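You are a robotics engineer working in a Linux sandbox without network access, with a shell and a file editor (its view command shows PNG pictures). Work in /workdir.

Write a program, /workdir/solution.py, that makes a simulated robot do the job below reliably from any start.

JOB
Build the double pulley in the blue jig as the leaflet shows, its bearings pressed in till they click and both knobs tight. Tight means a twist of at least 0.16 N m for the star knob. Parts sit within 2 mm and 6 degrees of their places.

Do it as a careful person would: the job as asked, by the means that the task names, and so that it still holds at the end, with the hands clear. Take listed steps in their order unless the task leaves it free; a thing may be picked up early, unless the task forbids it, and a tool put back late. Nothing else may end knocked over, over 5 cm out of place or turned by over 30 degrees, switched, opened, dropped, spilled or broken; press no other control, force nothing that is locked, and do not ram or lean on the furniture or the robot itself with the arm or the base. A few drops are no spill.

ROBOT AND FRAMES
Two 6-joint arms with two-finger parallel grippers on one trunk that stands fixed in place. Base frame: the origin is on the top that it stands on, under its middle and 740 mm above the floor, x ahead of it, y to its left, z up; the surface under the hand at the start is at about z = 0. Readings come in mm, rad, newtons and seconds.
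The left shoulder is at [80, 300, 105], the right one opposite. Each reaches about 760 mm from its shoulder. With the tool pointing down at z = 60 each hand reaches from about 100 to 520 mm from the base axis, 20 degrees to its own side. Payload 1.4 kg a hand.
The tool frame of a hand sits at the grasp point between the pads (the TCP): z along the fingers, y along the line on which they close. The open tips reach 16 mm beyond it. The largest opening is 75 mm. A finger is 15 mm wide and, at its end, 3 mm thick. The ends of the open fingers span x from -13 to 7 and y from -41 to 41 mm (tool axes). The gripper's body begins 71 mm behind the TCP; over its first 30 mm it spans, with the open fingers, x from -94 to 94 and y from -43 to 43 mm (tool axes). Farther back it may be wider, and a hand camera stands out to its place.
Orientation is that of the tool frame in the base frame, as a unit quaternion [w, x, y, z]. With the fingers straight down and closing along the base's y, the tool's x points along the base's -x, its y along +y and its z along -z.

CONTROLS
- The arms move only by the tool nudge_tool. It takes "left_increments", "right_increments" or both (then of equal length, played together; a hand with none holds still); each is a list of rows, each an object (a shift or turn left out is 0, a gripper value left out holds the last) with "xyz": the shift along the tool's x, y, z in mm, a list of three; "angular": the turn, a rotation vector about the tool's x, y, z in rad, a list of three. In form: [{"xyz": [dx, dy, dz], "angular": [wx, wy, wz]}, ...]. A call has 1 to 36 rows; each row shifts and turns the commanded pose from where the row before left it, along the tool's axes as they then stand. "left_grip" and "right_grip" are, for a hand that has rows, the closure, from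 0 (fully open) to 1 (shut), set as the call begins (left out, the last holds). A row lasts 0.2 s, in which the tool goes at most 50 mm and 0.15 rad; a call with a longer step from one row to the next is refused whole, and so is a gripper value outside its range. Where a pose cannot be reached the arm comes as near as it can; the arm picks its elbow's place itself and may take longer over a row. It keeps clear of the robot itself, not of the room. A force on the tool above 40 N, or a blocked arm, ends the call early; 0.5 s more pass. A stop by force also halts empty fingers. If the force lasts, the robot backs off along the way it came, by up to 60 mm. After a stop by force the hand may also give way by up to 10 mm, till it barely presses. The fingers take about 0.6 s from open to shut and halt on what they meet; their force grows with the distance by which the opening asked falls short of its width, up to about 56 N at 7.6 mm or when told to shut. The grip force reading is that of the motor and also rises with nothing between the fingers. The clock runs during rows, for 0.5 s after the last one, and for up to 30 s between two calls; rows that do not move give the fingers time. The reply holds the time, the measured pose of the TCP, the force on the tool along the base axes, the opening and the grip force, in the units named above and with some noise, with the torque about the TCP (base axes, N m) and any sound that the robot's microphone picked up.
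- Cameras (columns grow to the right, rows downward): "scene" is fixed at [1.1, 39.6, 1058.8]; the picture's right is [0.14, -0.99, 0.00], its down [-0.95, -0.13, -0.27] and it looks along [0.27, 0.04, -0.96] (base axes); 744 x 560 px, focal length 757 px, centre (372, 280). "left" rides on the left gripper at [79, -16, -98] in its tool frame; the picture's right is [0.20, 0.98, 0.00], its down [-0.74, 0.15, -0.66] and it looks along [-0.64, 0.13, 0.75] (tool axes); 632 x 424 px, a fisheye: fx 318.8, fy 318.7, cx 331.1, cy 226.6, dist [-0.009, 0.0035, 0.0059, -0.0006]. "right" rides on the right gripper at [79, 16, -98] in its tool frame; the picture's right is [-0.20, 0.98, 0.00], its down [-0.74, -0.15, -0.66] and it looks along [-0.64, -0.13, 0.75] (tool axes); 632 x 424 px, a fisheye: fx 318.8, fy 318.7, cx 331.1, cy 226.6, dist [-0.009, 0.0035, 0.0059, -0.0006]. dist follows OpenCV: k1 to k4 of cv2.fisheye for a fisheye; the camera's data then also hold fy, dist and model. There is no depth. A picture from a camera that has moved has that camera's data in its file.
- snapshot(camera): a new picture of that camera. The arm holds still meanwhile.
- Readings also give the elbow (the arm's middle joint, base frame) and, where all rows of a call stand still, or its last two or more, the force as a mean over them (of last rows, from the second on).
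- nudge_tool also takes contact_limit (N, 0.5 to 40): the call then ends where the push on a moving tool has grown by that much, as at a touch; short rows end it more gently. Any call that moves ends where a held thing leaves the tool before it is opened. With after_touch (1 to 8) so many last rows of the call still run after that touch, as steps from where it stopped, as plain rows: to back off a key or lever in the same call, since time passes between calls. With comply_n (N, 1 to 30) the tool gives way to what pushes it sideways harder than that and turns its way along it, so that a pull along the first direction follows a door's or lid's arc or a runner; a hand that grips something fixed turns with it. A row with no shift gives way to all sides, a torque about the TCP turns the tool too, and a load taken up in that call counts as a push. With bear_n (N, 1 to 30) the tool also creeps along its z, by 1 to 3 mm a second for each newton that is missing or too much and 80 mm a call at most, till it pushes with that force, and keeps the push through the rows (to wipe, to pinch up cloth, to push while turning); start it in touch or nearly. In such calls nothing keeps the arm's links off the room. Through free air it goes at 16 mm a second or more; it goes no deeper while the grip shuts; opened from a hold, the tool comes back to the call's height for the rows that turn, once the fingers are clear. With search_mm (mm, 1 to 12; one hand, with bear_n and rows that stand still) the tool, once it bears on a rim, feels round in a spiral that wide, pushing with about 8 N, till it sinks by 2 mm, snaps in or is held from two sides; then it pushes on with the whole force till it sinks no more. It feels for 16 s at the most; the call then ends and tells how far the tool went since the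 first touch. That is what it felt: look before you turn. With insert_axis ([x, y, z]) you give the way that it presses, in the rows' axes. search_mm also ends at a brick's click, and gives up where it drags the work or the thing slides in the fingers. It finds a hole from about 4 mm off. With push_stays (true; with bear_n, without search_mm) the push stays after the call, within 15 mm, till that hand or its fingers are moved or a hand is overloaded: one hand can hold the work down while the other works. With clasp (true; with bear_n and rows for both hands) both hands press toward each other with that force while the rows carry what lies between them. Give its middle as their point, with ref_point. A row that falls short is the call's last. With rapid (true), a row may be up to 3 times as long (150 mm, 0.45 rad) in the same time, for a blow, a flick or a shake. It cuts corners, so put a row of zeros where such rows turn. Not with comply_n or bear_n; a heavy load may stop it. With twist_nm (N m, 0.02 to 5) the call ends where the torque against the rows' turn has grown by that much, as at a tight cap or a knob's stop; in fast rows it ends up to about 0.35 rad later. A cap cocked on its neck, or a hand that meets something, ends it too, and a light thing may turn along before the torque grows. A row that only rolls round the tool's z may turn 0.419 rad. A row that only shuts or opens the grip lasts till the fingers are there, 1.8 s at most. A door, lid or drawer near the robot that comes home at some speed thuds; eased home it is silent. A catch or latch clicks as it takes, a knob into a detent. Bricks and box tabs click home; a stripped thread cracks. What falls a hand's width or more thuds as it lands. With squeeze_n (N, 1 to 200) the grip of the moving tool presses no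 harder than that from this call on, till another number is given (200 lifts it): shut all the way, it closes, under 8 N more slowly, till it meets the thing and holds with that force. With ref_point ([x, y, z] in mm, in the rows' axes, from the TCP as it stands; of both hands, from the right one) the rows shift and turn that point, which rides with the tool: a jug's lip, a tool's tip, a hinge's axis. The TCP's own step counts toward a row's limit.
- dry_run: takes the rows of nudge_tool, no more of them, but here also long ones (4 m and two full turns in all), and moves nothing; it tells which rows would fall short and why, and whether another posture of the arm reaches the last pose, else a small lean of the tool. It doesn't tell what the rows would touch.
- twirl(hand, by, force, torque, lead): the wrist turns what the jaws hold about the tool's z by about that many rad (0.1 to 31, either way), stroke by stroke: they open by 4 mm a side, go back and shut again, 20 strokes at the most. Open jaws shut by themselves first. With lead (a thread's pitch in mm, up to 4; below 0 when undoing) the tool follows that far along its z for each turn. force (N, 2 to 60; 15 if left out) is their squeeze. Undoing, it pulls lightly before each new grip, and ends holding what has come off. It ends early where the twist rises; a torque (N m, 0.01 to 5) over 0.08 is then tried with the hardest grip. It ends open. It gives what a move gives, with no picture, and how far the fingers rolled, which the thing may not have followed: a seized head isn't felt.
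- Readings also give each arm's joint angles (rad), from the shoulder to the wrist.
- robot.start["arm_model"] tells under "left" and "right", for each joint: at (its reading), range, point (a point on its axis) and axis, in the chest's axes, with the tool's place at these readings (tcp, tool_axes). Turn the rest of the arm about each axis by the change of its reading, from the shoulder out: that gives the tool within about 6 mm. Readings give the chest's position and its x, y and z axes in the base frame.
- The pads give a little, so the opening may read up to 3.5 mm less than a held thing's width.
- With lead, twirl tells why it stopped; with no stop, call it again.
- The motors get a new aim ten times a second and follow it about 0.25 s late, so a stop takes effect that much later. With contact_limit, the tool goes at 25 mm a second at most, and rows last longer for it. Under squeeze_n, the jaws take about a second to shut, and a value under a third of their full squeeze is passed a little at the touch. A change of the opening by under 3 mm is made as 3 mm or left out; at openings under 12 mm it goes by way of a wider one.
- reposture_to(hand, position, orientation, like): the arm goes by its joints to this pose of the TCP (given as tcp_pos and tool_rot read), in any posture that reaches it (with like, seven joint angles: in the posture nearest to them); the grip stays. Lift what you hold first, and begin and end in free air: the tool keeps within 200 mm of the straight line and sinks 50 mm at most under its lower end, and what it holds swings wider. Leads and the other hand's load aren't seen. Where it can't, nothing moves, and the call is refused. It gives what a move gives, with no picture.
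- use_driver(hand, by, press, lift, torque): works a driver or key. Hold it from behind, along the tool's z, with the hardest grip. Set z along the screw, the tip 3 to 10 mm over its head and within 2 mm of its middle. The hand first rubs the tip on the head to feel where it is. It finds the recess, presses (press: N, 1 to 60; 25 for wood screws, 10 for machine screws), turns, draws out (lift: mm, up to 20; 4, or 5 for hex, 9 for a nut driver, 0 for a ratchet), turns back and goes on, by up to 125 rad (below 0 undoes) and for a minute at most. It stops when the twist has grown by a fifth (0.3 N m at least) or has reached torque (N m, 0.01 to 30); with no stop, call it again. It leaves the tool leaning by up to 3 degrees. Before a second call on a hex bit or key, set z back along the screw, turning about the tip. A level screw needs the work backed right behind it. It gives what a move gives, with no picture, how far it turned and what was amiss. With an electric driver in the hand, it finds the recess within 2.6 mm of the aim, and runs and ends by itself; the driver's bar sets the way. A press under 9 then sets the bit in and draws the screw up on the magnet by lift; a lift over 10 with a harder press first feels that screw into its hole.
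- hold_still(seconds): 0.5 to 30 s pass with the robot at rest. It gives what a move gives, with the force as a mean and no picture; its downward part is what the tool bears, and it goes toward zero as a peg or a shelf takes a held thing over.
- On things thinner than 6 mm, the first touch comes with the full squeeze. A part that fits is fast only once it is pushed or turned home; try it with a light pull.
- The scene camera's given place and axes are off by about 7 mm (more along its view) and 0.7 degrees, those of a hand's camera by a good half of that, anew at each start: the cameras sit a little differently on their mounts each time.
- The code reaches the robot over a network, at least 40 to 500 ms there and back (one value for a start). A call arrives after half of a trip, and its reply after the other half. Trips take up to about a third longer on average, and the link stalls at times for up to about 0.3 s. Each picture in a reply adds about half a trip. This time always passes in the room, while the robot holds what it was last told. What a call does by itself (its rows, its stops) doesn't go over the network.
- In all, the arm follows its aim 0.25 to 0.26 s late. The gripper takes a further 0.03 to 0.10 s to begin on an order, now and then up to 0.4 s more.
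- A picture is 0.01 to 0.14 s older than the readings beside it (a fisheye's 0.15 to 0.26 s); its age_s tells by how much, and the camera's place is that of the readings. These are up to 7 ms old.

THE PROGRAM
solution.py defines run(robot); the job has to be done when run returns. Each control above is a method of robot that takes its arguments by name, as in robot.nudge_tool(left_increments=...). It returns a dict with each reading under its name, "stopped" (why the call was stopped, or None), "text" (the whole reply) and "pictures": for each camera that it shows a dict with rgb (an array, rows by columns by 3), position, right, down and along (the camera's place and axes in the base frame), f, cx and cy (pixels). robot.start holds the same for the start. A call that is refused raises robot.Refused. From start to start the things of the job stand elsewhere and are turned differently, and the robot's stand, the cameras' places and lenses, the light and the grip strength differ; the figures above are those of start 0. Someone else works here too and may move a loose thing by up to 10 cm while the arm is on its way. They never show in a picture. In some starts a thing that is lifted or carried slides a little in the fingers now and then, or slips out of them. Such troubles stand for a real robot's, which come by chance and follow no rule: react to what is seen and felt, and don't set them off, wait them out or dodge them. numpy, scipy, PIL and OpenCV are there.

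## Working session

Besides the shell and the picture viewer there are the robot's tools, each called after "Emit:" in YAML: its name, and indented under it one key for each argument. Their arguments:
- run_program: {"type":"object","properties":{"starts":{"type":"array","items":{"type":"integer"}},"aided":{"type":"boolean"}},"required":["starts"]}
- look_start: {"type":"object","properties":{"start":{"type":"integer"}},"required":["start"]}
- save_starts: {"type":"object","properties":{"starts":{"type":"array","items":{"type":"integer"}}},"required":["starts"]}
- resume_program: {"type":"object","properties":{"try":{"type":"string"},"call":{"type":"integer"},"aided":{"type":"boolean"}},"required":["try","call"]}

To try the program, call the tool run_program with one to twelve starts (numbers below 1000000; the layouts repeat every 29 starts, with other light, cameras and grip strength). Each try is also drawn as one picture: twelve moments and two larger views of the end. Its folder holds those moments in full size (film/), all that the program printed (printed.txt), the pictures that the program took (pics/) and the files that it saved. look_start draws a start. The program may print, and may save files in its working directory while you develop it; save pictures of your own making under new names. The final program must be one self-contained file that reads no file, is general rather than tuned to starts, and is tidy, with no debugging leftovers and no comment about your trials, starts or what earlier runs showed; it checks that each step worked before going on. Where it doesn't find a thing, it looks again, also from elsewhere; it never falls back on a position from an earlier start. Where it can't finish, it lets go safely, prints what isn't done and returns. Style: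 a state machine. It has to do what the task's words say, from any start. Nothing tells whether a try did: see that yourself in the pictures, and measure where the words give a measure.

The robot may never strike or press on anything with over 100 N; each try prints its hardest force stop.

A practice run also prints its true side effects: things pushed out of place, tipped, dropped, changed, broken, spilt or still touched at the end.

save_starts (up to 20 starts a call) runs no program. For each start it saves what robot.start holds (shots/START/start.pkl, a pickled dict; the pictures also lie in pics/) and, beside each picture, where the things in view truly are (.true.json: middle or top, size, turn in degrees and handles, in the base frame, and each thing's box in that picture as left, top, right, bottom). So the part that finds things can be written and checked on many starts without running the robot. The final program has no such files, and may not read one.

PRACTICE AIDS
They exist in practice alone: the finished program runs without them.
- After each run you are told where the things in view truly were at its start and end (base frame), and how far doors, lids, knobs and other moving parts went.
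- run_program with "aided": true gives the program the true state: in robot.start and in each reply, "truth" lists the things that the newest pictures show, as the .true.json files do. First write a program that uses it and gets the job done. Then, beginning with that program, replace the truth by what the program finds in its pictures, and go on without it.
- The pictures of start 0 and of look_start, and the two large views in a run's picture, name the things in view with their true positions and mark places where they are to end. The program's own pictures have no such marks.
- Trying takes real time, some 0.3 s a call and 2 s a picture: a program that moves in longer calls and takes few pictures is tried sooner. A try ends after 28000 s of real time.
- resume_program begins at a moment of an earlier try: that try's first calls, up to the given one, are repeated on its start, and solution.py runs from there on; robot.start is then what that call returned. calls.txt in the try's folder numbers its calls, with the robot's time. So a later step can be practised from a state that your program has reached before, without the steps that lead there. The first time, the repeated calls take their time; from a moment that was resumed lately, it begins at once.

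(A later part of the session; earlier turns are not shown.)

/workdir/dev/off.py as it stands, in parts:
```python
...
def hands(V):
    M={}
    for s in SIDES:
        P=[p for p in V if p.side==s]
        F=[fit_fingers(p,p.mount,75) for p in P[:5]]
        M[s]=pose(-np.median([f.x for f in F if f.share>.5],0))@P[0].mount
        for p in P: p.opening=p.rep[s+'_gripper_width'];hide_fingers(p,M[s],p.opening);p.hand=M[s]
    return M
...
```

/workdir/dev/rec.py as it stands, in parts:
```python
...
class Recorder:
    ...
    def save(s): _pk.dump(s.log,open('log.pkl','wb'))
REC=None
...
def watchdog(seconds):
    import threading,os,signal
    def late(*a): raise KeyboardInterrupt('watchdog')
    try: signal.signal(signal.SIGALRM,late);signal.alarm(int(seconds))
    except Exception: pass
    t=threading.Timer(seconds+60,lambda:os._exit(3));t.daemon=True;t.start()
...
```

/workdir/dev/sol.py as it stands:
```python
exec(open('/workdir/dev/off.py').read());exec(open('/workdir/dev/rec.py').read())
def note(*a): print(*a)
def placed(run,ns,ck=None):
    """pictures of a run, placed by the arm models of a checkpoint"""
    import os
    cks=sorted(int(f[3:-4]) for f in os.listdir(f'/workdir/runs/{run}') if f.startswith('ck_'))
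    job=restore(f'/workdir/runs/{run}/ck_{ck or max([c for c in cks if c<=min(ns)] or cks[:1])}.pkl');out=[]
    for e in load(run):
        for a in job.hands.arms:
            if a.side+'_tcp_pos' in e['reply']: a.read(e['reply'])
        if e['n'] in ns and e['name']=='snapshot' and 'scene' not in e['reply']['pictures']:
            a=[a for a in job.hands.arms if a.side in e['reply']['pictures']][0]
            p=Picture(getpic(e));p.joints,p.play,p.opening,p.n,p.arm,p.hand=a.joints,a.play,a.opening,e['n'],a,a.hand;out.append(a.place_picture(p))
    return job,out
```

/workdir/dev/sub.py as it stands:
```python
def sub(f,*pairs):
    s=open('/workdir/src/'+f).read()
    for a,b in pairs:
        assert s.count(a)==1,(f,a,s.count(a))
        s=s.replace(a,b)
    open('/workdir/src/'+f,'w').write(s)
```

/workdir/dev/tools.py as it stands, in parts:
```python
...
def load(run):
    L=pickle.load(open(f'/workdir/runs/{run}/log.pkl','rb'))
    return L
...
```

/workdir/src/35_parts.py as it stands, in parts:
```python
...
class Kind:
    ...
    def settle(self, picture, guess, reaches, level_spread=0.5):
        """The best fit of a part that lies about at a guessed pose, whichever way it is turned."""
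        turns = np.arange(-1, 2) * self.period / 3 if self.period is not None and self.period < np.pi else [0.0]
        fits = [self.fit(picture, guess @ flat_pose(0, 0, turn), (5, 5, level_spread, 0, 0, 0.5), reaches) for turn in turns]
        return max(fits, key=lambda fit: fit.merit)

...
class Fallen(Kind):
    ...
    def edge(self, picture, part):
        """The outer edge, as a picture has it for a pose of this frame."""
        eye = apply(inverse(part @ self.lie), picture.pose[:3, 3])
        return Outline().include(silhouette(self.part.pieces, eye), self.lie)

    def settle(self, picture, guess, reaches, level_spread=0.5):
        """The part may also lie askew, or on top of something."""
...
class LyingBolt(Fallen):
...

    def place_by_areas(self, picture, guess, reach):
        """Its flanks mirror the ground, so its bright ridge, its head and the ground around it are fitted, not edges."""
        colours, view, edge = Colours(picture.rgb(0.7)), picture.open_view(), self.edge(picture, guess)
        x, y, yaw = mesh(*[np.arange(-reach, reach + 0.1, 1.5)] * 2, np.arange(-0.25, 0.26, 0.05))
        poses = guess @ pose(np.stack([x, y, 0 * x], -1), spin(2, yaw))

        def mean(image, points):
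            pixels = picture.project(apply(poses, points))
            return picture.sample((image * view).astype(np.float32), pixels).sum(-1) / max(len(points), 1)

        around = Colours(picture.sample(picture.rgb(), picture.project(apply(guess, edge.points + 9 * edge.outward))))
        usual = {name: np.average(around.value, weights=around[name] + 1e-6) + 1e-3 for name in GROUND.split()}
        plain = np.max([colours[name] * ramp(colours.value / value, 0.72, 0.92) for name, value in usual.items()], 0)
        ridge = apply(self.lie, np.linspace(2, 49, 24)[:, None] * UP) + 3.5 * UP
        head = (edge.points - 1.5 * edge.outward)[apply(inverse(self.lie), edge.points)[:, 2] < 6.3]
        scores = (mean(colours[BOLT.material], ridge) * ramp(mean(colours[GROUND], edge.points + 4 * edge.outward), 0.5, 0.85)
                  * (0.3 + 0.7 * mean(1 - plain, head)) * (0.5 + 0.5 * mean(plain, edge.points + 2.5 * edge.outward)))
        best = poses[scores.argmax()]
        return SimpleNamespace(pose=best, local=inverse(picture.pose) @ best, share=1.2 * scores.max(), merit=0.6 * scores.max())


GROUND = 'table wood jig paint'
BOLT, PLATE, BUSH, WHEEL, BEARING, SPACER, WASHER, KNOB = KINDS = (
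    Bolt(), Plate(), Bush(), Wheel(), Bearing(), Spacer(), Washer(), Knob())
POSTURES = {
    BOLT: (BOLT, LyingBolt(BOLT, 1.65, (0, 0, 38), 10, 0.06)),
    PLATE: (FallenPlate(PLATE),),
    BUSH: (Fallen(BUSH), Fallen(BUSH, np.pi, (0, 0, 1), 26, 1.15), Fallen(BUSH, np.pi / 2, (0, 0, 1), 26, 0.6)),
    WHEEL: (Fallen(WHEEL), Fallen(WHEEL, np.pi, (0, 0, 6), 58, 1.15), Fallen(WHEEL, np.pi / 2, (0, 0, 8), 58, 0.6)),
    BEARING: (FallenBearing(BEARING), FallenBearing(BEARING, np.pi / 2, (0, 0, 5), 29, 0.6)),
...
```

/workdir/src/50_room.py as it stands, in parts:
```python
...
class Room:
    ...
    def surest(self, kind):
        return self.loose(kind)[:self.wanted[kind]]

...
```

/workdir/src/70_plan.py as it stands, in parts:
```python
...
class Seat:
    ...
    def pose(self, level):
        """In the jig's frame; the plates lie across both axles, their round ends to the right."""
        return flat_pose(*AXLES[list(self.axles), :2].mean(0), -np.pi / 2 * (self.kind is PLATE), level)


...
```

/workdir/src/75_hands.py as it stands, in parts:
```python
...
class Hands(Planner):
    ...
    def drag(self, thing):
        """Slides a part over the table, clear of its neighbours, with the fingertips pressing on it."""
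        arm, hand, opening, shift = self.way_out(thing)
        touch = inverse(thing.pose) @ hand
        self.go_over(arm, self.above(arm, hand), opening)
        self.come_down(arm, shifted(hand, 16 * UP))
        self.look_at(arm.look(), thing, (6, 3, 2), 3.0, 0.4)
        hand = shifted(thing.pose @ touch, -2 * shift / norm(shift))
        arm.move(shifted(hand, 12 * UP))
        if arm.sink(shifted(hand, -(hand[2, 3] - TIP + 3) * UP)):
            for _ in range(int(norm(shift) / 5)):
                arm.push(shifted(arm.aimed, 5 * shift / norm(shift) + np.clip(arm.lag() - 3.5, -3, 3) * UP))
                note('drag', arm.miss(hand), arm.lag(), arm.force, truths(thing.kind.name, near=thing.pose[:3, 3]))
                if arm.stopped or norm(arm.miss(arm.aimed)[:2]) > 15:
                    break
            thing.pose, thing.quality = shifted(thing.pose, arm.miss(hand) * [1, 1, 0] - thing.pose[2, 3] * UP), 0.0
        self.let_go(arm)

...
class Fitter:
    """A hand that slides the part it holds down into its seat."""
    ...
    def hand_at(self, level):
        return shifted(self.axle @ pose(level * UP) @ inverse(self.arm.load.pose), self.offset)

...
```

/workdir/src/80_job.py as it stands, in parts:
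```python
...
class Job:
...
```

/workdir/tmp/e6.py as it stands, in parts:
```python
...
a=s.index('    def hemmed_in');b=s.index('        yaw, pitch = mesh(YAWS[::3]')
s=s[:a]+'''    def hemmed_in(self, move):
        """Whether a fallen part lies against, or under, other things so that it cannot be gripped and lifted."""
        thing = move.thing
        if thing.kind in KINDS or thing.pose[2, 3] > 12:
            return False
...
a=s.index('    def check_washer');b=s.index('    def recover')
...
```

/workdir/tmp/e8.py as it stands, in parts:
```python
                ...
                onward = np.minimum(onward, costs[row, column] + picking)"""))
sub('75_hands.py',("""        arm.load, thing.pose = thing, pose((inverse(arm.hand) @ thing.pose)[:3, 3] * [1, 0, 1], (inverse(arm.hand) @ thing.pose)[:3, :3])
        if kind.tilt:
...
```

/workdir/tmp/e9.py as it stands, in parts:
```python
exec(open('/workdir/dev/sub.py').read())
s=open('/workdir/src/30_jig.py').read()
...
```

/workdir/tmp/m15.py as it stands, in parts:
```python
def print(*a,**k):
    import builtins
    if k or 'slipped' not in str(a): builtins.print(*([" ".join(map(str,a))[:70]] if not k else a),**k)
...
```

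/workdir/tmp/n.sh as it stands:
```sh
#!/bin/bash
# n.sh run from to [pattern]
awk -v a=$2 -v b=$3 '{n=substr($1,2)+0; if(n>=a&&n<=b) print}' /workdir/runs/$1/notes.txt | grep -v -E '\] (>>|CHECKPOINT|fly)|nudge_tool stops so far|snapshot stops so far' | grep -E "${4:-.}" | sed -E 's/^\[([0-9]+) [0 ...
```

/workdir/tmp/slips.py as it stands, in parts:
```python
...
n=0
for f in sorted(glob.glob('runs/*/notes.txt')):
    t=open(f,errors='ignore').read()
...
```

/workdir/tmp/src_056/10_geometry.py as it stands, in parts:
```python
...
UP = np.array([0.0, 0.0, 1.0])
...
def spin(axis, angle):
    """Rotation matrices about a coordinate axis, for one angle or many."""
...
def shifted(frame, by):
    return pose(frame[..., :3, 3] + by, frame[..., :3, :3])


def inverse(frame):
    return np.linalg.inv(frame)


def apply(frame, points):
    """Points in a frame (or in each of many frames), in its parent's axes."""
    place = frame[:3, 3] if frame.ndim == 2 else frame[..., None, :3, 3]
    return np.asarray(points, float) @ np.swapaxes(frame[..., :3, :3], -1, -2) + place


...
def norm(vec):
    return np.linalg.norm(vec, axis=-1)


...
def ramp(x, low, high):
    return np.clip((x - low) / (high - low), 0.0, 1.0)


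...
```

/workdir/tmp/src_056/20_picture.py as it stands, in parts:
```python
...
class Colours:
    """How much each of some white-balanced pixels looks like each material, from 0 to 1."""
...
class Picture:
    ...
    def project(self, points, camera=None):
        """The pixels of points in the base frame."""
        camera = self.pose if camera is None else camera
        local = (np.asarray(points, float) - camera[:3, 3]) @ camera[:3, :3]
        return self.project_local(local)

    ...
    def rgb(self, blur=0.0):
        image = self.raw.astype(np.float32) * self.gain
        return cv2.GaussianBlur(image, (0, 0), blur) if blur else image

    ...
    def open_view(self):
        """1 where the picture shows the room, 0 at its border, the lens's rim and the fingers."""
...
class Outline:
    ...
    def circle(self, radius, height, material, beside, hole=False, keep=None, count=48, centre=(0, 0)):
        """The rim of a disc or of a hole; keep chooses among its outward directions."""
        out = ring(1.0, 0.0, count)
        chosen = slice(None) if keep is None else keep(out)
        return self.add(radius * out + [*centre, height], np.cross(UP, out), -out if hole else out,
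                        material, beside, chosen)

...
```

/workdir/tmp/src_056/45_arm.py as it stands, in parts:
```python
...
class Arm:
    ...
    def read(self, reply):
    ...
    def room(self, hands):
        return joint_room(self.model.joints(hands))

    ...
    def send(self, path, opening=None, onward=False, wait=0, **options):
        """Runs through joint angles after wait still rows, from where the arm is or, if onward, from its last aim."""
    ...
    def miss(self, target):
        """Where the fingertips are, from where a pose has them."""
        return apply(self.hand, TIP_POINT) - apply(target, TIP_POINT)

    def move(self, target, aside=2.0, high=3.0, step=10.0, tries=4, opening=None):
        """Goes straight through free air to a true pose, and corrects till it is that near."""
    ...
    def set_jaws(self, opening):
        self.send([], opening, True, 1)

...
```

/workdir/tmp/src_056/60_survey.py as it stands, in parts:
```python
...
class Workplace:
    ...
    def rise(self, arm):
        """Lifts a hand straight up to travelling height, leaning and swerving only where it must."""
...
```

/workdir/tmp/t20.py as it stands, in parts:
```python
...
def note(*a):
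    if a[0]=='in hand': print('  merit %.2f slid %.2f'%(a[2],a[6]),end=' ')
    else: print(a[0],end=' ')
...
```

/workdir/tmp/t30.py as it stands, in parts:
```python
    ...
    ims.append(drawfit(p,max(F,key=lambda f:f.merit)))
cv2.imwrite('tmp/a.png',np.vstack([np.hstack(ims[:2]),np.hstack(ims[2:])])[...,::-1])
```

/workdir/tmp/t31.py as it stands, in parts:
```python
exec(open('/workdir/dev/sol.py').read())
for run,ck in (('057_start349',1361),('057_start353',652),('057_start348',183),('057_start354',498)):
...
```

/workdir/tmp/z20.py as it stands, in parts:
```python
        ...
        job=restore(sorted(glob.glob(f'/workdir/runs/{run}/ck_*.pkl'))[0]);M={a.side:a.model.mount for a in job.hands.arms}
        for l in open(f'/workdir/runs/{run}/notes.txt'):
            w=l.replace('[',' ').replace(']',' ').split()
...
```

```bash
cd /workdir; W=170 tmp/n.sh 059_start353 650 700 'drag|way out|DO|SETB' | head -24;  W=170 tmp/n.sh 057_start356 380 430 'fallen|look_at|DO|SETB|INJ|DROP' | head -50
```

```text
652 DO side plate left 19.4 False [276. 219.3] 0.0 pitch 0.0
654 way out [-24.5 -4.8 0. ] [19.4 -2.5 20.3 25.5] 75.0 [-0.4 -0.0 -0.9]
665 drag [-1.4 0.7 -2.6] 3.5 [-4.5 2.4 17.9] <257,223 z0-14 y-83 t170>
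666 drag [-2.0 -1.2 -2.0] 4.0 [-2.4 2.1 13.5] <257,223 z-1-14 y-83 t171>
667 drag [-7.3 -1.9 -3.1] 2.3 [2.8 0. 3.5] <256,223 z0-14 y-83 t170>
668 drag [-8.7 -2.7 -3.6] 2.9 [1.9 1.2 5.1] <255,223 z0-14 y-83 t171>
669 drag [-16.3 -3.8 -5.2] 1.9 [2.7 0.1 3.5] <250,222 z0-3 y-80 t180>
678 DO side plate left 8.2 False [267.4 216.2] 0.0 pitch 0.4
680 way out [-24.5 4.8 0. ] [11.7 -1.5 20.3 8.0] 75.0 [-0.3 0. -0.9]
691 drag [-1.4 0.9 -2. ] 3.6 [-1.2 -1.4 10. ] <248,222 z0-3 y-78 t180>
692 drag [-3.1 0.3 -2.1] 3.2 [3. -0.5 3.8] <248,222 z0-3 y-78 t180>
693 drag [-6.4 1.0 -1.9 ] 3.7 [2.6 -1. 2.1] <248,222 z0-3 y-79 t180>
694 drag [-12.4 2.2 -1.9] 3.4 [1.8 0. 3.1] <248,222 z0-3 y-79 t180>
695 drag [-17.7 3.0 -2.0] 3.4 [2.7 0.1 2.3] <237,226 z0-3 y-79 t180>
698 DO side plate left 0.4 False [248.9 220.3 ] 0.0 pitch 0.0
396 fallen axle bolt 1.6 [310.1 -71.9 5.4 ] 1.0 0.8 0.4 0.3 <306,-61 z1-36 y112 t103>
396 fallen axle bolt 1.6 [301.4 26.1 8.1 ] 1.0 0.8 0.4 0.4 <301,29 z4-34 y75 t100>
396 DO axle bolt on the left left 4.2 False [301.4 26.1 ] 1.6 pitch 0.6
399 look_at axle bolt 0.2 [-12.0 5.2 -2.2]
399 fallen axle bolt 1.6 [305.4 -70.2 6.6] 1.0 0.9 0.4 0.4 <306,-61 z1-36 y112 t103>
402 fallen axle bolt 1.6 [301. 27.2 8.1 ] 1.0 0.9 0.4 0.4 <301,29 z4-34 y75 t100>
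402 fallen axle bolt 1.6 [308.5 -72.2 5.4 ] 1.0 0.8 0.4 0.3 <306,-61 z1-36 y112 t103>
402 DO axle bolt on the left left 5.7 False [301. 27.2] 1.6 pitch 0.6
404 look_at axle bolt 0.2 [10.5 5.9 -2.1]
404 fallen axle bolt 1.6 [305.5 -69.6 8.1 ] 1.0 0.9 0.4 0.4 <306,-61 z1-36 y112 t103>
407 fallen axle bolt 1.6 [303.8 27.9 7.2 ] 1.0 0.9 0.4 0.3 <301,29 z4-34 y75 t100>
407 fallen axle bolt 1.6 [312.2 -69.4 5.1] 1.0 0.8 0.4 0.2 <306,-61 z1-36 y112 t103>
407 DO axle bolt on the left left 8.3 False [303.8 27.9] 1.6 pitch 0.4
409 look_at axle bolt 0.5 [-0.7 1.2 0.9 ]
409 fallen axle bolt 1.6 [306.6 -68.6 8.1] 1.0 0.9 0.4 0.4 <306,-61 z1-36 y112 t103>
412 fallen axle bolt 1.6 [301.6 26.5 8.1 ] 1.0 0.9 0.4 0.4 <301,29 z4-34 y75 t100>
412 fallen axle bolt 1.6 [308.7 -72.0 5.4 ] 1.0 0.8 0.4 0.3 <306,-61 z1-36 y112 t103>
412 DO axle bolt on the left left 6.3 False [301.6 26.5] 1.6 pitch 0.5
414 look_at axle bolt 0.7 [-3.3 -5.9 -1.5]
414 fallen axle bolt 1.6 [300.7 -72.3 7.2 ] 1.0 0.9 0.4 0.4 <306,-61 z1-36 y112 t103>
414 fallen axle bolt 1.6 [297.1 20.0 8.1 ] 1.0 0.7 0.3 0.3 <301,29 z4-34 y75 t100>
414 DO axle bolt on the left left 9.6 False [298.3 20.6] 1.6 pitch 0.4
416 look_at axle bolt 0.5 [6.5 7.3 1.5]
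416 fallen axle bolt 1.6 [306.5 -68.6 8.1 ] 1.0 0.9 0.4 0.4 <306,-61 z1-36 y112 t103>
416 fallen axle bolt 1.6 [304.6 27.9 8.1 ] 1.0 0.6 0.3 0.3 <301,29 z4-34 y75 t100>
416 DO axle bolt on the left left 11.2 False [304.6 27.9] 1.6 pitch 0.4
418 look_at axle bolt 0.3 [6.1 5.6 -1.8]
418 fallen axle bolt 1.6 [306.8 -68.4 8.1 ] 1.0 0.9 0.4 0.4 <306,-61 z1-36 y112 t103>
421 fallen axle bolt 1.6 [300.2 26.0 8.1 ] 1.0 0.9 0.4 0.4 <301,29 z4-34 y75 t100>
421 fallen axle bolt 1.6 [308.1 -71.6 5.4 ] 1.0 0.8 0.4 0.3 <306,-61 z1-36 y112 t103>
421 DO axle bolt on the left left 6.3 False [300.2 26.0] 1.6 pitch 0.5
423 look_at axle bolt 0.6 [-3.0 -7.2 -1.7]
423 fallen axle bolt 1.6 [300.6 -70.9 7.2 ] 1.0 0.9 0.4 0.4 <306,-61 z1-36 y112 t103>
423 fallen axle bolt 1.6 [295.0 19.8 7.9] 1.0 0.6 0.3 0.3 <301,29 z4-34 y75 t100>
423 DO axle bolt on the left left 12.3 False [297.1 18.8] 1.6 pitch 0.4
425 look_at axle bolt 0.7 [6.3 8.4 1.7]
425 fallen axle bolt 1.6 [305.0 -69.9 8.1 ] 1.0 0.9 0.4 0.4 <306,-61 z1-36 y112 t103>
425 fallen axle bolt 1.6 [303.2 27.3 8.1 ] 1.0 0.7 0.3 0.3 <301,29 z4-34 y75 t100>
```

```bash
cd /workdir && cat > tmp/t32.py <<'E'
exec(open('/workdir/dev/sol.py').read())
job,ps=placed('057_start356',[399,404,409,414,416,418],396)
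k=POSTURES[BOLT][1];T=[t for t in job.room.surest(BOLT)]
ims=[]
for p in ps:
    o=cv2.resize(np.clip(p.rgb()*150,0,255).astype(np.uint8),None,fx=3,fy=3,interpolation=cv2.INTER_CUBIC)
    t=max(T,key=lambda t:t.pose[1,3])
    R=[]
    for tilt,col in ((0,(255,255,0)),(.15,(255,0,255)),(.3,(0,255,255))):
        f=k.place_by_areas(p,t.pose@pose(rot=spin(1,tilt)),9.);R.append((round(f.share,2),f.pose[:3,3].round()))
        for u in p.project(apply(f.pose,k.edge(p,f.pose).points)): cv2.circle(o,tuple(int(a) for a in (u+.5)*3),1,col,-1)
    print(p.n,R)
    c=(p.project(t.pose[None,:3,3])[0]*3).astype(int);o=cv2.copyMakeBorder(o,220,220,220,220,0);ims.append(o[c[1]:c[1]+440,c[0]:c[0]+440])
cv2.imwrite('tmp/a.png',np.vstack([np.hstack(ims[:3]),np.hstack(ims[3:])])[...,::-1])
E
python3 tmp/t32.py
```

```text
399 [(np.float32(0.23), array([302.,  28.,   8.])), (np.float32(0.28), array([308.,  32.,   7.])), (np.float32(0.31), array([309.,  30.,   5.]))]
404 [(np.float32(0.17), array([309.,  29.,   8.])), (np.float32(0.22), array([308.,  32.,   7.])), (np.float32(0.27), array([307.,  31.,   6.]))]
409 [(np.float32(0.47), array([303.,  29.,   8.])), (np.float32(0.53), array([303.,  29.,   8.])), (np.float32(0.5), array([302.,  28.,   8.]))]
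414 [(np.float32(0.83), array([299.,  21.,   8.])), (np.float32(0.73), array([302.,  23.,   8.])), (np.float32(0.65), array([304.,  22.,   8.]))]
416 [(np.float32(0.68), array([304.,  28.,   8.])), (np.float32(0.76), array([304.,  28.,   8.])), (np.float32(0.8), array([303.,  27.,   8.]))]
418 [(np.float32(0.47), array([303.,  29.,   8.])), (np.float32(0.54), array([303.,  29.,   8.])), (np.float32(0.56), array([302.,  28.,   8.]))]
```

View /workdir/tmp/a.png

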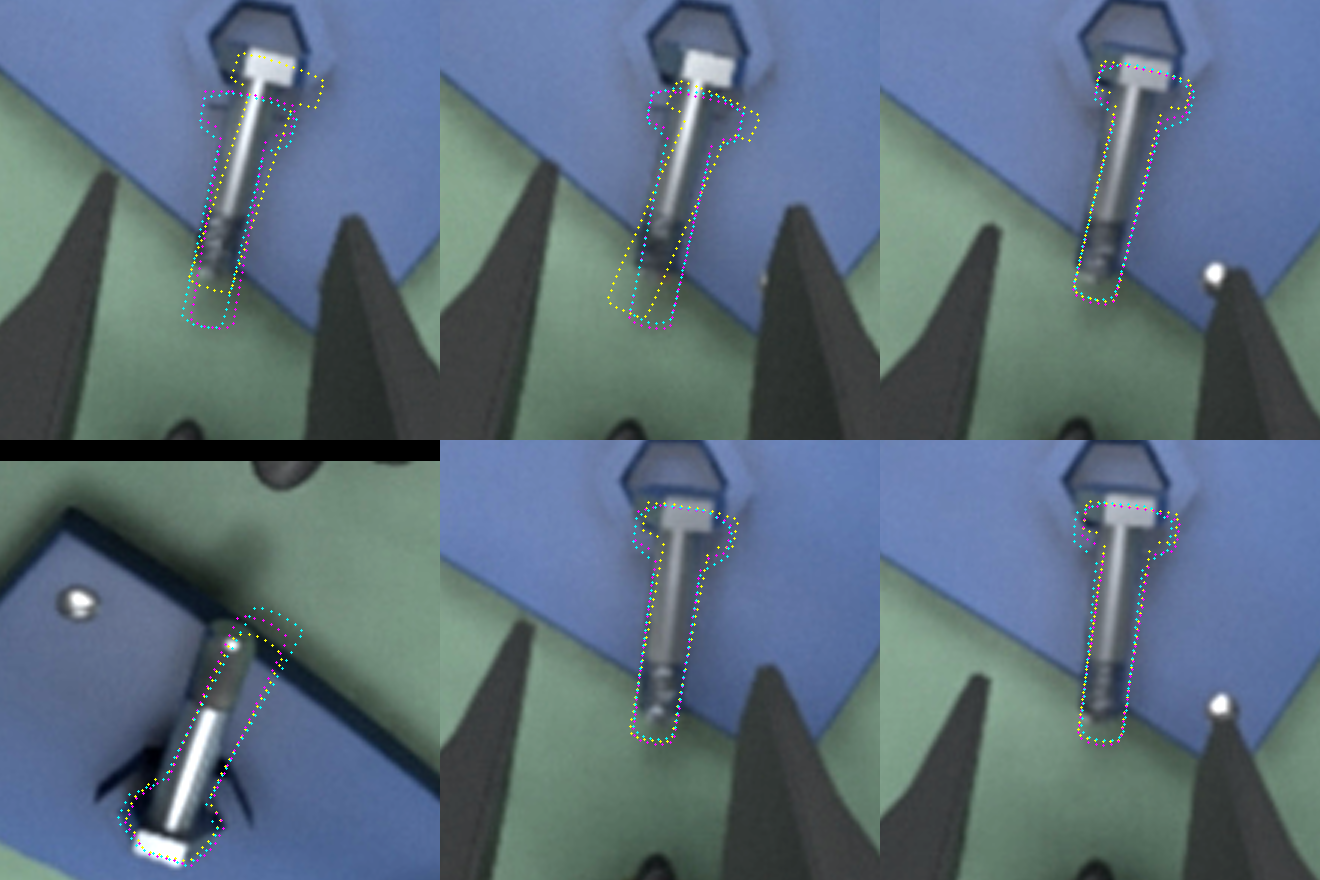

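```bash
cd /workdir && grep -n "class Colours" -A42 src/20_picture.py; cat > tmp/t33.py <<'E'
exec(open('/workdir/dev/sol.py').read())
job,ps=placed('057_start356',[399,404,409,414,416,418],396)
k=POSTURES[BOLT][1];T=[t for t in job.room.surest(BOLT)]
ims=[]
for p in ps:
    c=Colours(p.rgb(.7))
    o=np.dstack([c[BOLT.material],c[GROUND]*.5,c['jig']]).astype(np.float32)*p.open_view()[...,None]
    o=cv2.resize((o*255).astype(np.uint8),None,fx=2,fy=2)
    t=max(T,key=lambda t:t.pose[1,3])
    c=(p.project(t.pose[None,:3,3])[0]*2).astype(int);o=cv2.copyMakeBorder(o,150,150,150,150,0);ims.append(o[c[1]:c[1]+300,c[0]:c[0]+300])
cv2.imwrite('tmp/a.png',np.vstack([np.hstack(ims[:3]),np.hstack(ims[3:])])[...,::-1])
E
python3 tmp/t33.py
```

```text
5:class Colours:
6-    """How much each of some white-balanced pixels looks like each material, from 0 to 1."""
7-
8-    def __init__(self, rgb):
9-        lifted = rgb + 0.06
10-        self.value = rgb.mean(-1) / 0.89
11-        self.red = np.log(lifted[..., 0] / lifted[..., 1])
12-        self.blue = np.log(lifted[..., 2] / lifted[..., 1])
13-
14-    def __getitem__(self, names):
15-        return np.max([getattr(self, 'is_' + name)() for name in names.split()], 0)
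16-
17-    def is_any(self):
18-        return np.ones_like(self.value)
19-
20-    def is_table(self):
21-        green = -(self.red + self.blue) / 2
22-        return (ramp(green, 0.07, 0.12) * ramp(-self.red, 0.02, 0.09) * ramp(-self.blue, -0.03, 0.03)
23-                * ramp(-green, -0.45, -0.35) * ramp(self.value, 0.25, 0.38))
24-
25-    def is_jig(self):
26-        return ramp(self.blue, 0.12, 0.22) * ramp(self.blue - self.red, 0.3, 0.45)
27-
28-    def is_paint(self):
29-        return ramp(self.red, 0.35, 0.55) * ramp(self.blue + 0.2 * self.red, -0.15, 0.0)
30-
31-    def is_seal(self):
32-        return (ramp(self.red, 0.22, 0.4) * ramp(-self.blue - 0.25 * self.red, 0.0, 0.12)
33-                * ramp(self.blue + 1.3 * self.red, -0.1, 0.1))
34-
35-    def is_brass(self):
36-        return ramp(-self.blue - 1.3 * np.maximum(self.red, 0.1), 0.12, 0.3) * ramp(self.red, -0.08, 0.04)
37-
38-    def is_glare(self):
39-        return ramp(self.value, 1.45, 1.7) * ramp(self.red, -0.15, -0.08)
40-
41-    def is_wood(self):
42-        return ramp(self.red, 0.06, 0.14) * ramp(-self.blue, 0.1, 0.2) * ramp(-self.red, -0.6, -0.5)
43-
44-    def is_grey(self):
45-        green = -(self.red + self.blue) / 2
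46-        return (ramp(-green, -0.11, -0.05) * ramp(-self.red, -0.2, -0.12) * ramp(self.blue, -0.2, -0.12)
47-                * ramp(self.red - self.blue, -0.42, -0.3))
```

View /workdir/tmp/a.png

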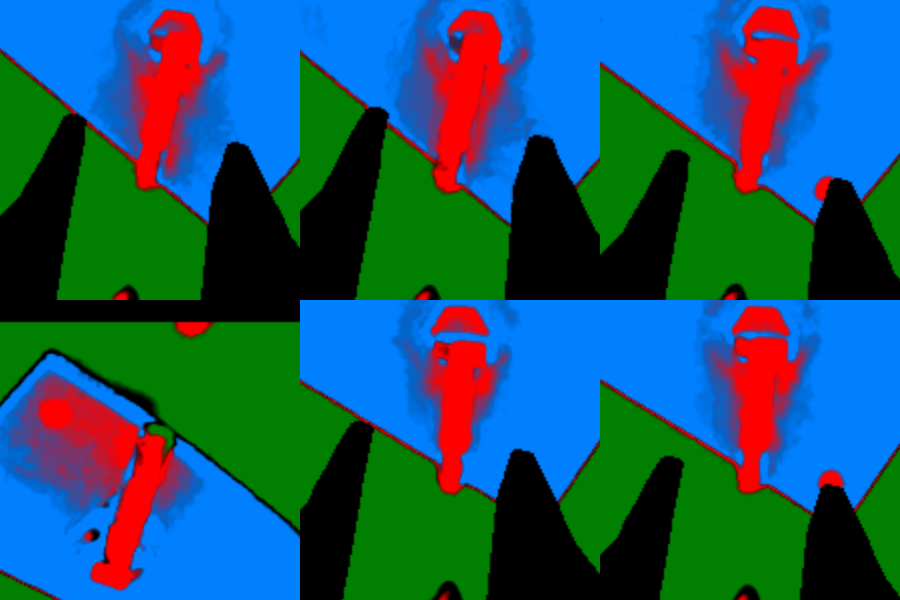

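```bash
cd /workdir && grep -l "fallen axle bolt" runs/*/notes.txt | tr '\n' ' ' | sed 's#runs/##g; s#/notes.txt##g'; echo; cat > tmp/t34.py <<'E'
exec(open('/workdir/dev/sol.py').read())
import re,inspect,textwrap
S=open('/workdir/src/35_parts.py').read()
body=textwrap.dedent(S[S.index('    def place_by_areas'):S.index("GROUND = 'table")])
def variant(*pairs):
    b=body
    for a,c in pairs:
        assert a in b,a
        b=b.replace(a,c)
    d={};exec(b,globals(),d);return d['place_by_areas']
V=[variant(),variant(("plain = np.max([colours[name] *","ground = ramp(colours[GROUND], 0, 0.35)\n    plain = np.max([ramp(colours[name], 0, 0.35) *"),("mean(colours[GROUND], edge","mean(ground, edge"),("mean(colours[BOLT.material], ridge)","mean(colours[BOLT.material] * (1 - 0.5*ground), ridge)")),
 variant(("plain = np.max([colours[name] *","ground = ramp(colours[GROUND], 0, 0.35)\n    plain = np.max([ramp(colours[name], 0, 0.35) *"),("mean(colours[GROUND], edge","mean(ground, edge"))]
k=POSTURES[BOLT][1]
for run in sorted(os.listdir('/workdir/runs')):
    if run<'040' or not os.path.exists(f'/workdir/runs/{run}/notes.txt'): continue
    t=open(f'/workdir/runs/{run}/notes.txt').read()
    if 'fallen axle bolt' not in t: continue
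    try:
        E=[e for e in load(run) if e['name']=='snapshot' and e['tags'].get('kind')=='axle bolt' and 'hand' not in e['tags'] and 'jig' not in e['tags']]
    except Exception as x: print(run,x);continue
    ly=[int(m) for m in re.findall(r'\[(\d+) [^\]]*\] DO axle bolt.* 1\.6\d* pitch',t)]
    E=[e for e in E if any(0<e['n']-l<7 for l in ly)][:10]
    if not E: continue
    try: job,ps=placed(run,[e['n'] for e in E])
    except Exception as x: print(run,x);continue
    out=[]
    for e,p in zip(E,ps):
        g=e['tags']['cam']@e['tags']['fit'];F=[]
        for v in V:
            LyingBolt.place_by_areas=v;F.append(k.settle(p,g,None))
        out.append('/'.join('%d'%(f.share*100) for f in F)+'(%d)'%norm(F[2].pose[:3,3]-F[0].pose[:3,3]))
    print(run,*out)
E
timeout 500 python3 tmp/t34.py
```

```text
025_start116 025_start121 025_start122 025_start125 026_start116 026_start118 026_start122 026_start125 026_start127 026_start129 028_start124 033_start177 034_start175 035_start184 038_start307 039_start307 057_start349 057_start351 057_start354 057_start356 057_start357 057_start358 058_start348 060_start354 Traceback (most recent call last):
  File "/workdir/tmp/t34.py", line 14, in <module>
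    for run in sorted(os.listdir('/workdir/runs')):
                      ^^
NameError: name 'os' is not defined. Did you mean: '_os'? Or did you forget to import 'os'?
```

```bash
cd /workdir && sed -i 's/^import re,/import os,re,/; s/run<.040./run<"033"/' tmp/t34.py && timeout 500 python3 tmp/t34.py
```

```text
033_start177 89/89/89(0) 91/90/90(0)
034_start175 14/27/29(1) 13/58/62(4) 91/91/91(0) 101/101/101(0) 83/83/83(8) 78/76/76(3) 13/8/12(1) 58/59/60(6) 96/95/95(3) 96/98/98(1)
035_start184 19/77/77(14) 17/47/42(4) 91/91/91(8) 97/97/97(0) 100/101/101(3) 90/89/89(0) 80/79/79(0) 87/87/87(0) 90/91/91(0) 12/13/13(4)
038_start307 91/91/91(0) 83/83/83(0) 77/77/77(0) 68/68/68(0) 83/83/83(0) 71/70/70(1) 75/76/76(0) 69/69/69(0) 92/92/92(0) 84/83/83(0)
039_start307 92/92/92(0) 81/81/81(0) 89/88/88(0) 75/75/75(0) 85/88/88(0) 83/84/84(0) 92/92/92(0) 77/77/77(1)
057_start349 83/83/83(4) 91/94/94(3) 92/93/93(1) 83/83/83(0) 85/84/84(0) 81/81/81(0) 15/31/39(3) 92/91/92(3) 88/88/88(0) 0/0/0(0)
057_start351 27/80/80(20) 92/94/94(3) 86/91/91(3) 78/84/84(4) 86/81/81(0) 84/84/84(0) 74/72/72(2) 97/97/97(0) 88/88/88(0)
057_start354 97/98/98(0) 93/93/94(1) 94/95/95(0) 87/86/86(0)
057_start356 90/91/91(0) 89/91/91(0) 88/88/88(4) 88/91/91(0) 4/4/4(0) 24/77/78(8) 27/70/70(15) 50/87/87(1) 80/87/87(4) 66/88/88(3)
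057_start357 65/106/106(1) 84/83/83(0) 97/95/95(1) 80/80/80(0) 29/81/81(16) 39/102/102(2) 92/89/90(0) 91/91/91(0) 93/92/92(1)
057_start358 68/67/67(0) 84/83/84(0) 76/74/74(2) 93/93/93(0) 90/89/89(0) 93/92/93(0) 79/81/81(0) 90/90/90(0) 87/86/86(0) 87/95/95(0)
058_start348 81/104/104(3) 93/93/93(0) 10/41/45(11) 96/102/103(0) 84/91/91(3) 96/96/96(0) 42/41/42(9) 96/96/96(3) 38/38/38(0) 90/90/90(0)
060_start354 95/96/96(0) 98/100/100(1)
```

```bash
cd /workdir && python3 - <<'E'
exec(open('dev/sub.py').read())
sub('35_parts.py',
('''        plain = np.max([colours[name] * ramp(colours.value / value, 0.72, 0.92) for name, value in usual.items()], 0)
''','''        tinges = {name: ramp(colours[name], 0, 0.35) for name in usual}
        plain = np.max([tinges[name] * ramp(colours.value / value, 0.72, 0.92) for name, value in usual.items()], 0)
        ground = np.max(list(tinges.values()), 0)
        steel = colours[BOLT.material] * (1 - 0.5 * ground)
'''),
('''(mean(colours[BOLT.material], ridge) * ramp(mean(colours[GROUND], edge.points''','''(mean(steel, ridge) * ramp(mean(ground, edge.points'''))
sub('75_hands.py',('range(int(norm(shift) / 5))','range(int(norm(shift) / 5) + 2)'),
('''            thing.pose, thing.quality = shifted(thing.pose, arm.miss(hand) * [1, 1, 0] - thing.pose[2, 3] * UP), 0.0
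''','''            gone = arm.miss(hand) * [1, 1, 0] - 7 * way
            thing.pose, thing.quality = shifted(thing.pose, gone - thing.pose[2, 3] * UP), 0.0
'''),
('''        touch = inverse(thing.pose) @ hand
''','''        touch, way = inverse(thing.pose) @ hand, shift / norm(shift)
'''),
('-2 * shift / norm(shift))','-2 * way)'),('5 * shift / norm(shift) + np.clip','5 * way + np.clip'))
E
cat > tmp/m17.py <<'E'
def print(*a,**k):
    import builtins
    builtins.print(*([" ".join(map(str,a))[:70]] if not k else a),**k)
COUNT=[]
_gp=Fitter.get_past
def get_past(self,catch):
    offs=[(4,0,0),(9,6,0),(0,22,0)]
    if self.seat.kind is PLATE and len(COUNT)<3:
        self.offset=np.array(offs[len(COUNT)],float);COUNT.append(1)
        self.arm.move(self.hand_at(catch+3.5),.8);note('INJECT')
        self.arm.set_jaws(75);self.hands.rise(self.arm);self.arm.set_jaws(0);self.arm.send([],None,True,1)
    return _gp(self,catch)
Fitter.get_past=get_past
_seated=Job.seated
def seated(self):
    s=_seated(self)
    if len(self.filled)<3: return s
    print('reached 3 after',len(COUNT),'drops')
Job.seated=seated
def run(robot):
    global REC
    watchdog(1200);robot=REC=Recorder(robot,0)
    try:
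        job=Job(robot);job.MOST_SETBACKS=8;job.MOST_ATTEMPTS=25
        job.run()
    except BaseException: print(_tb.format_exc()[-300:],flush=True)
    robot.save()
E
python3 build.py tmp/m17.py
```

```text
(no output)
```

Emit:
run_program:
  starts: [359,360]
  aided: true

```text
start 359: the program ran to its end; ended at 1266 s after 629 calls; force stops 0; side effects: none; picture: runs/061_start359/film.png
truly, at the start (base frame, mm): side plate middle [271.0, 452.0, 18.0], turned -60.0 degrees; side plate middle [349.0, 496.0, 18.0], turned -60.0 degrees; axle bolt middle [276.0, 328.0, 26.0], turned 35.0 degrees; flanged bush middle [179.0, 98.0, 5.0], turned -157.0 degrees; pulley wheel middle [217.0, -4.0, 8.0], turned -50.0 degrees; spacer middle [242.0, 86.0, 4.0], turned -14.0 degrees; washer middle [297.0, -270.0, 17.0], turned -108.0 degrees; axle bolt middle [228.0, 237.0, 26.0], turned 174.0 degrees; flanged bush middle [420.0, 201.0, 5.0], turned 26.0 degrees; pulley wheel middle [433.0, -209.0, 8.0], turned 100.0 degrees; spacer middle [138.0, -289.0, 4.0], turned -142.0 degrees; washer middle [347.0, -286.0, 17.0], turned -108.0 degrees; ball bearing middle [307.0, -92.0, 5.0], turned -43.0 degrees; star knob middle [394.0, 125.0, 11.0], turned -154.0 degrees; ball bearing middle [213.0, 151.0, 5.0], turned -180.0 degrees; star knob middle [101.0, -14.0, 11.0], turned 135.0 degrees
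truly, at the end (base frame, mm): side plate middle [412.0, 122.0, 2.0], turned -89.0 degrees; side plate middle [349.0, 496.0, 18.0], turned -60.0 degrees; axle bolt middle [301.0, 79.0, 18.0], turned -62.0 degrees; flanged bush middle [179.0, 98.0, 5.0], turned -157.0 degrees; pulley wheel middle [217.0, -4.0, 8.0], turned -50.0 degrees; spacer middle [242.0, 86.0, 4.0], turned -14.0 degrees; washer middle [297.0, -270.0, 17.0], turned -108.0 degrees; axle bolt middle [328.0, 165.0, 36.0], turned 29.0 degrees; flanged bush middle [421.0, 203.0, 5.0], turned 28.0 degrees; pulley wheel middle [433.0, -209.0, 8.0], turned 100.0 degrees; spacer middle [138.0, -289.0, 4.0], turned -142.0 degrees; washer middle [347.0, -286.0, 17.0], turned -108.0 degrees; ball bearing middle [307.0, -92.0, 5.0], turned -43.0 degrees; star knob middle [453.0, 124.0, 16.0], turned -81.0 degrees; ball bearing middle [213.0, 151.0, 5.0], turned -180.0 degrees; star knob middle [101.0, -14.0, 11.0], turned 135.0 degrees
Setback: the side plate slipped out of the left hand
Setback: the fingers met something over the side plate
Setback: the side plate slipped out of the left hand
ools/robot_link.py", line 27, in nap
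       ~~~~~~~~~~~~~^^^^^^^^^^^^^^^^^^^^
  File "solution.py", line 2809, in late
    def late(*a): raise KeyboardInterrupt('watchdog')
                  ^^^^^^^^^^^^^^^^^^^^^^^^^^^^^^^^^^^
KeyboardInterrupt: watchdog

start 360: the program ran to its end; ended at 1209 s after 656 calls; force stops 0; side effects: none; picture: runs/061_start360/film.png
truly, at the start (base frame, mm): side plate middle [232.0, 416.0, 18.0], turned -65.0 degrees; side plate middle [313.0, 454.0, 18.0], turned -65.0 degrees; axle bolt middle [462.0, 134.0, 26.0], turned 12.0 degrees; flanged bush middle [283.0, 266.0, 5.0], turned -24.0 degrees; pulley wheel middle [422.0, -18.0, 8.0], turned 102.0 degrees; spacer middle [226.0, -267.0, 4.0], turned -107.0 degrees; washer middle [370.0, -304.0, 17.0], turned -123.0 degrees; axle bolt middle [443.0, 80.0, 26.0], turned -51.0 degrees; flanged bush middle [277.0, 216.0, 5.0], turned 100.0 degrees; pulley wheel middle [156.0, 171.0, 8.0], turned 33.0 degrees; spacer middle [387.0, 160.0, 4.0], turned -65.0 degrees; washer middle [414.0, -332.0, 17.0], turned -123.0 degrees; ball bearing middle [227.0, -84.0, 5.0], turned -130.0 degrees; star knob middle [315.0, -128.0, 11.0], turned -11.0 degrees; ball bearing middle [222.0, 13.0, 5.0], turned -109.0 degrees; star knob middle [414.0, -171.0, 11.0], turned 136.0 degrees
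truly, at the end (base frame, mm): 
Setback: the side plate slipped out of the left hand
Setback: the side plate slipped out of the left hand
Setback: the side plate slipped out of the left hand
Setback: the side plate does not show under the hand
reached 3 after 3 drops
```

```bash
cd /workdir && W=130 tmp/n.sh 061_start359 95 700 'DO|SETB|INJ|DROP|SEATED. side|felt|way out|tip ' | awk '{k=$2 $3 $4 $8 $9; if(k!=p) print; p=k}' | head -60; echo;  W=130 tmp/n.sh 061_start360 95 700 'DO|SETB|INJ|DROP|SEATED. side|felt|way out|tip ' | head -50
```

```text
97 DO side plate left 0.5 False [271.4 461.5] 0.0 pitch 0.0
113 INJECT
117 SETBACK the side plate slipped out of the left hand 
117 DROP side plate [330.0 134.8 82.6] <378,126 z0-19 y-88 t164> <349,496 z16-19 y-60 t0>
120 SEATED? side plate 0.0 [0. -0. 0.] <378,126 z0-19 y-88 t164>
122 SEATED? side plate 0.0 [0. 0. -0.] <378,126 z0-19 y-88 t164>
139 DO axle bolt on the left left 15.7 False [352.4 201.6 ] 1.6 pitch 0.4
153 tip 4.3 [0.9 1.0] [3.4 3.8] [180. -140. 42.6]
165 DO axle bolt on the left right 2.9 False [344.4 134.2] 1.6 pitch 0.7
171 DO axle bolt on the left left 31.4 True [388.5 55.9] 1.6 pitch 0.0
174 way out [-15.6 -78.4 0. ] [0.1 0.6] 10.0 [0. 0. -1.]
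197 DO axle bolt on the left left 12.4 True [391.8 30.7] 1.6 pitch 0.1
209 DO axle bolt on the left left 0.2 False [184.0 -140.8] 0.0 pitch 0.2
282 DO axle bolt on the right left 23.4 True [385.8 56.9] 1.6 pitch 0.1
284 way out [-9.7 -49.0 0. ] [0.1 0.6] 10.0 [0. 0. -1.]
311 DO axle bolt on the right right 12.1 True [373.8 -0.3] 1.6 pitch 0.0
314 DO axle bolt on the right left 3.3 False [377.0 -14.2] 1.6 pitch 0.6
329 tip 2.1 [-0.9 -0.9 ] [1.2 1.9] [140. 540. 44.0]
339 DO axle bolt on the right right 31.8 True [537.6 -162.4] 1.6 pitch 0.1
346 DO axle bolt on the right left 0.0 False [147.7 540.6] 0.0 pitch 0.0
370 DO side plate left 1.1 False [371.8 133.9] 0.0 pitch 0.2
372 way out [41.5 -27.7 0. ] [1.4 -0.6 2.3 -0.0] 75.0 [-0.3 0. -0.9]
395 DO side plate left 1.8 False [389.4 124.0] 0.0 pitch 0.2
397 way out [4.8 -24.5 0. ] [11.4 10.2 12.3 10.5] 75.0 [-0.3 -0. -0.9]
417 DO side plate left 1.8 False [412.6 92.6] 0.0 pitch 0.0
419 way out [-9.7 -49.0 0. ] [0.1 4.4 0.7 4.7] 10.0 [0. 0. -1.]
443 DO side plate left 3.6 False [403.8 52.1] 0.0 pitch 0.6
451 SETBACK the fingers met something over the side plate 
454 DO side plate left 8.1 False [404.3 53.0] 0.0 pitch 0.0
456 way out [13.8 -20.7 0. ] [0.0 -1.1 0.5 -0.9] 75.0 [-0.5 0. -0.8]
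469 DO side plate left 8.1 False [404.7 53.0] 0.0 pitch 0.0
488 INJECT
492 SETBACK the side plate slipped out of the left hand 
492 DROP side plate [333.3 140.1 84.1] <412,122 z0-3 y-89 t180> <349,496 z16-19 y-60 t0>
495 SEATED? side plate 0.0 [0. 0. -0.] <412,122 z0-3 y-89 t180>
497 SEATED? side plate 0.0 [0. 0. 0.] <412,122 z0-3 y-89 t180>
514 DO axle bolt on the left left 3.9 False [304.8 142.6] 1.6 pitch 0.7
528 tip 0.6 [-0.9 -0.9] [0.0 0.1] [220. 320. 44.4]
548 DO axle bolt on the left left 3.7 False [287.9 88.1] 1.6 pitch 0.6
562 DO axle bolt on the left left 3.6 False [194.1 285.3] 1.6 pitch 0.7
579 tip 0.3 [-0.9 -0.9] [0.0 0.2] [220. 320. 43.9]
606 DO axle bolt on the left left 0.0 False [225.2 331.3] 0.0 pitch 0.0

104 INJECT
108 SETBACK the side plate slipped out of the left hand 
108 DROP side plate [334.5 71.4 83.3] <391,72 z0-15 y-92 t169> <313,454 z16-19 y-65 t0>
111 SEATED? side plate 0.0 [0. 0. 0.] <391,72 z0-15 y-92 t169>
113 SEATED? side plate 0.0 [0. 0. 0.] <391,72 z0-15 y-92 t169>
115 SEATED? side plate 0.0 [-0. 0. -0.] <391,72 z0-15 y-92 t169>
128 DO axle bolt on the right left 31.4 True [395.7 43.7] 1.6 pitch 0.0
130 way out [78.4 15.6 0. ] [0.4 1.0] 10.0 [-0.3 0. -0.9]
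163 DO axle bolt on the right left 12.5 True [472.2 58.3] 1.6 pitch 0.3
190 DO axle bolt on the right right 2.3 False [100. -120.] 1.6 pitch 0.6
203 tip 0.7 [0.9 0.9] [0.2 1.1] [100. -100. 43.4]
218 DO axle bolt on the right left 0.0 False [114.0 -93.0] 0.0 pitch 0.0
244 DO side plate left 0.5 False [457.1 69.7] 0.0 pitch 0.1
263 INJECT
267 SETBACK the side plate slipped out of the left hand 
267 DROP side plate [337.7 75.2 84.4] <412,90 z0-3 y-81 t180> <313,454 z16-19 y-65 t0>
270 SEATED? side plate 0.0 [-0. 0. -0.] <412,90 z0-3 y-81 t180>
272 SEATED? side plate 0.0 [0. 0. -0.] <412,90 z0-3 y-81 t180>
274 SEATED? side plate 0.0 [0. -0. 0.] <412,90 z0-3 y-81 t180>
289 DO axle bolt on the left left 3.9 False [321.7 61.1] 1.6 pitch 0.7
291 way out [-78.4 15.6 0. ] [0.1 0.4] 10.0 [0. 0. -1.]
312 DO axle bolt on the left right 5.6 False [289.4 121.1] 1.6 pitch 0.4
315 way out [-78.4 -15.6 0. ] [0.4 0.4] 10.0 [-0.3 0. -0.9]
346 DO axle bolt on the left left 2.6 False [209.7 112.8] 1.6 pitch 0.7
349 DO axle bolt on the left left 3.9 False [316.8 65.1] 1.6 pitch 0.7
351 way out [-66.5 -44.4 0. ] [0.1 0.4 ] 10.0 [0. 0. -1.]
370 DO axle bolt on the left left 4.5 False [212.2 100.6] 1.6 pitch 0.6
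372 DO axle bolt on the left left 3.9 False [306.3 66.0] 1.6 pitch 0.7
374 way out [-49.0 -9.7 0. ] [0.1 0.4 ] 10.0 [0. 0. -1.]
395 DO axle bolt on the left left 5.6 False [211.7 104.9 ] 1.6 pitch 0.5
410 tip 4.0 [-0.9 -0.9] [3.2 3.7] [420. 300. 44.7]
425 DO axle bolt on the right left 3.9 False [303.3 60.9] 1.6 pitch 0.7
437 tip 1.1 [-0.9 -0.9] [0.0 0.2] [120. 60. 44.0]
452 DO axle bolt on the left left 2.4 False [167.6 76.7] 1.6 pitch 0.6
465 tip 1.0 [0.9 0.9] [0.2 1.1] [100. -120. 42.8]
478 DO axle bolt on the left left 0.0 False [422.9 302.2 ] 0.0 pitch 0.0
504 DO axle bolt on the right right 0.0 False [94.3 -133.2] 0.0 pitch 0.0
531 DO side plate left 1.5 False [413.0 81.2] 0.0 pitch 0.0
551 INJECT
555 SETBACK the side plate slipped out of the left hand 
555 DROP side plate [329.7 91.6 83.3] <326,95 z61-64 y-90 t180> <313,454 z16-19 y-65 t0>
558 SEATED? side plate 0.0 [0. -0. -0.] <326,95 z61-64 y-90 t180>
560 SEATED? side plate 0.0 [0.0 -0.0 14.1] <326,95 z61-64 y-90 t180>
562 SEATED? side plate 0.0 [-0.1 -0.0 14.6] <326,95 z61-64 y-90 t180>
574 DO side plate left 1.4 False [328.0 90.5 ] 0.0 pitch 0.0
604 DO side plate left 0.1 False [100. -120.] 0.0 pitch 0.0
608 SETBACK the side plate does not show under the hand 
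611 DO side plate left 1.6 False [100.6 -119.4 ] 0.0 pitch 0.0
625 DO side plate left 0.1 False [327.4 450.2] 0.0 pitch 0.0
656 SEATED? side plate 0.8 [-0.1 -0.5 0.0] <108,-122 z0-3 y26 t180>
```

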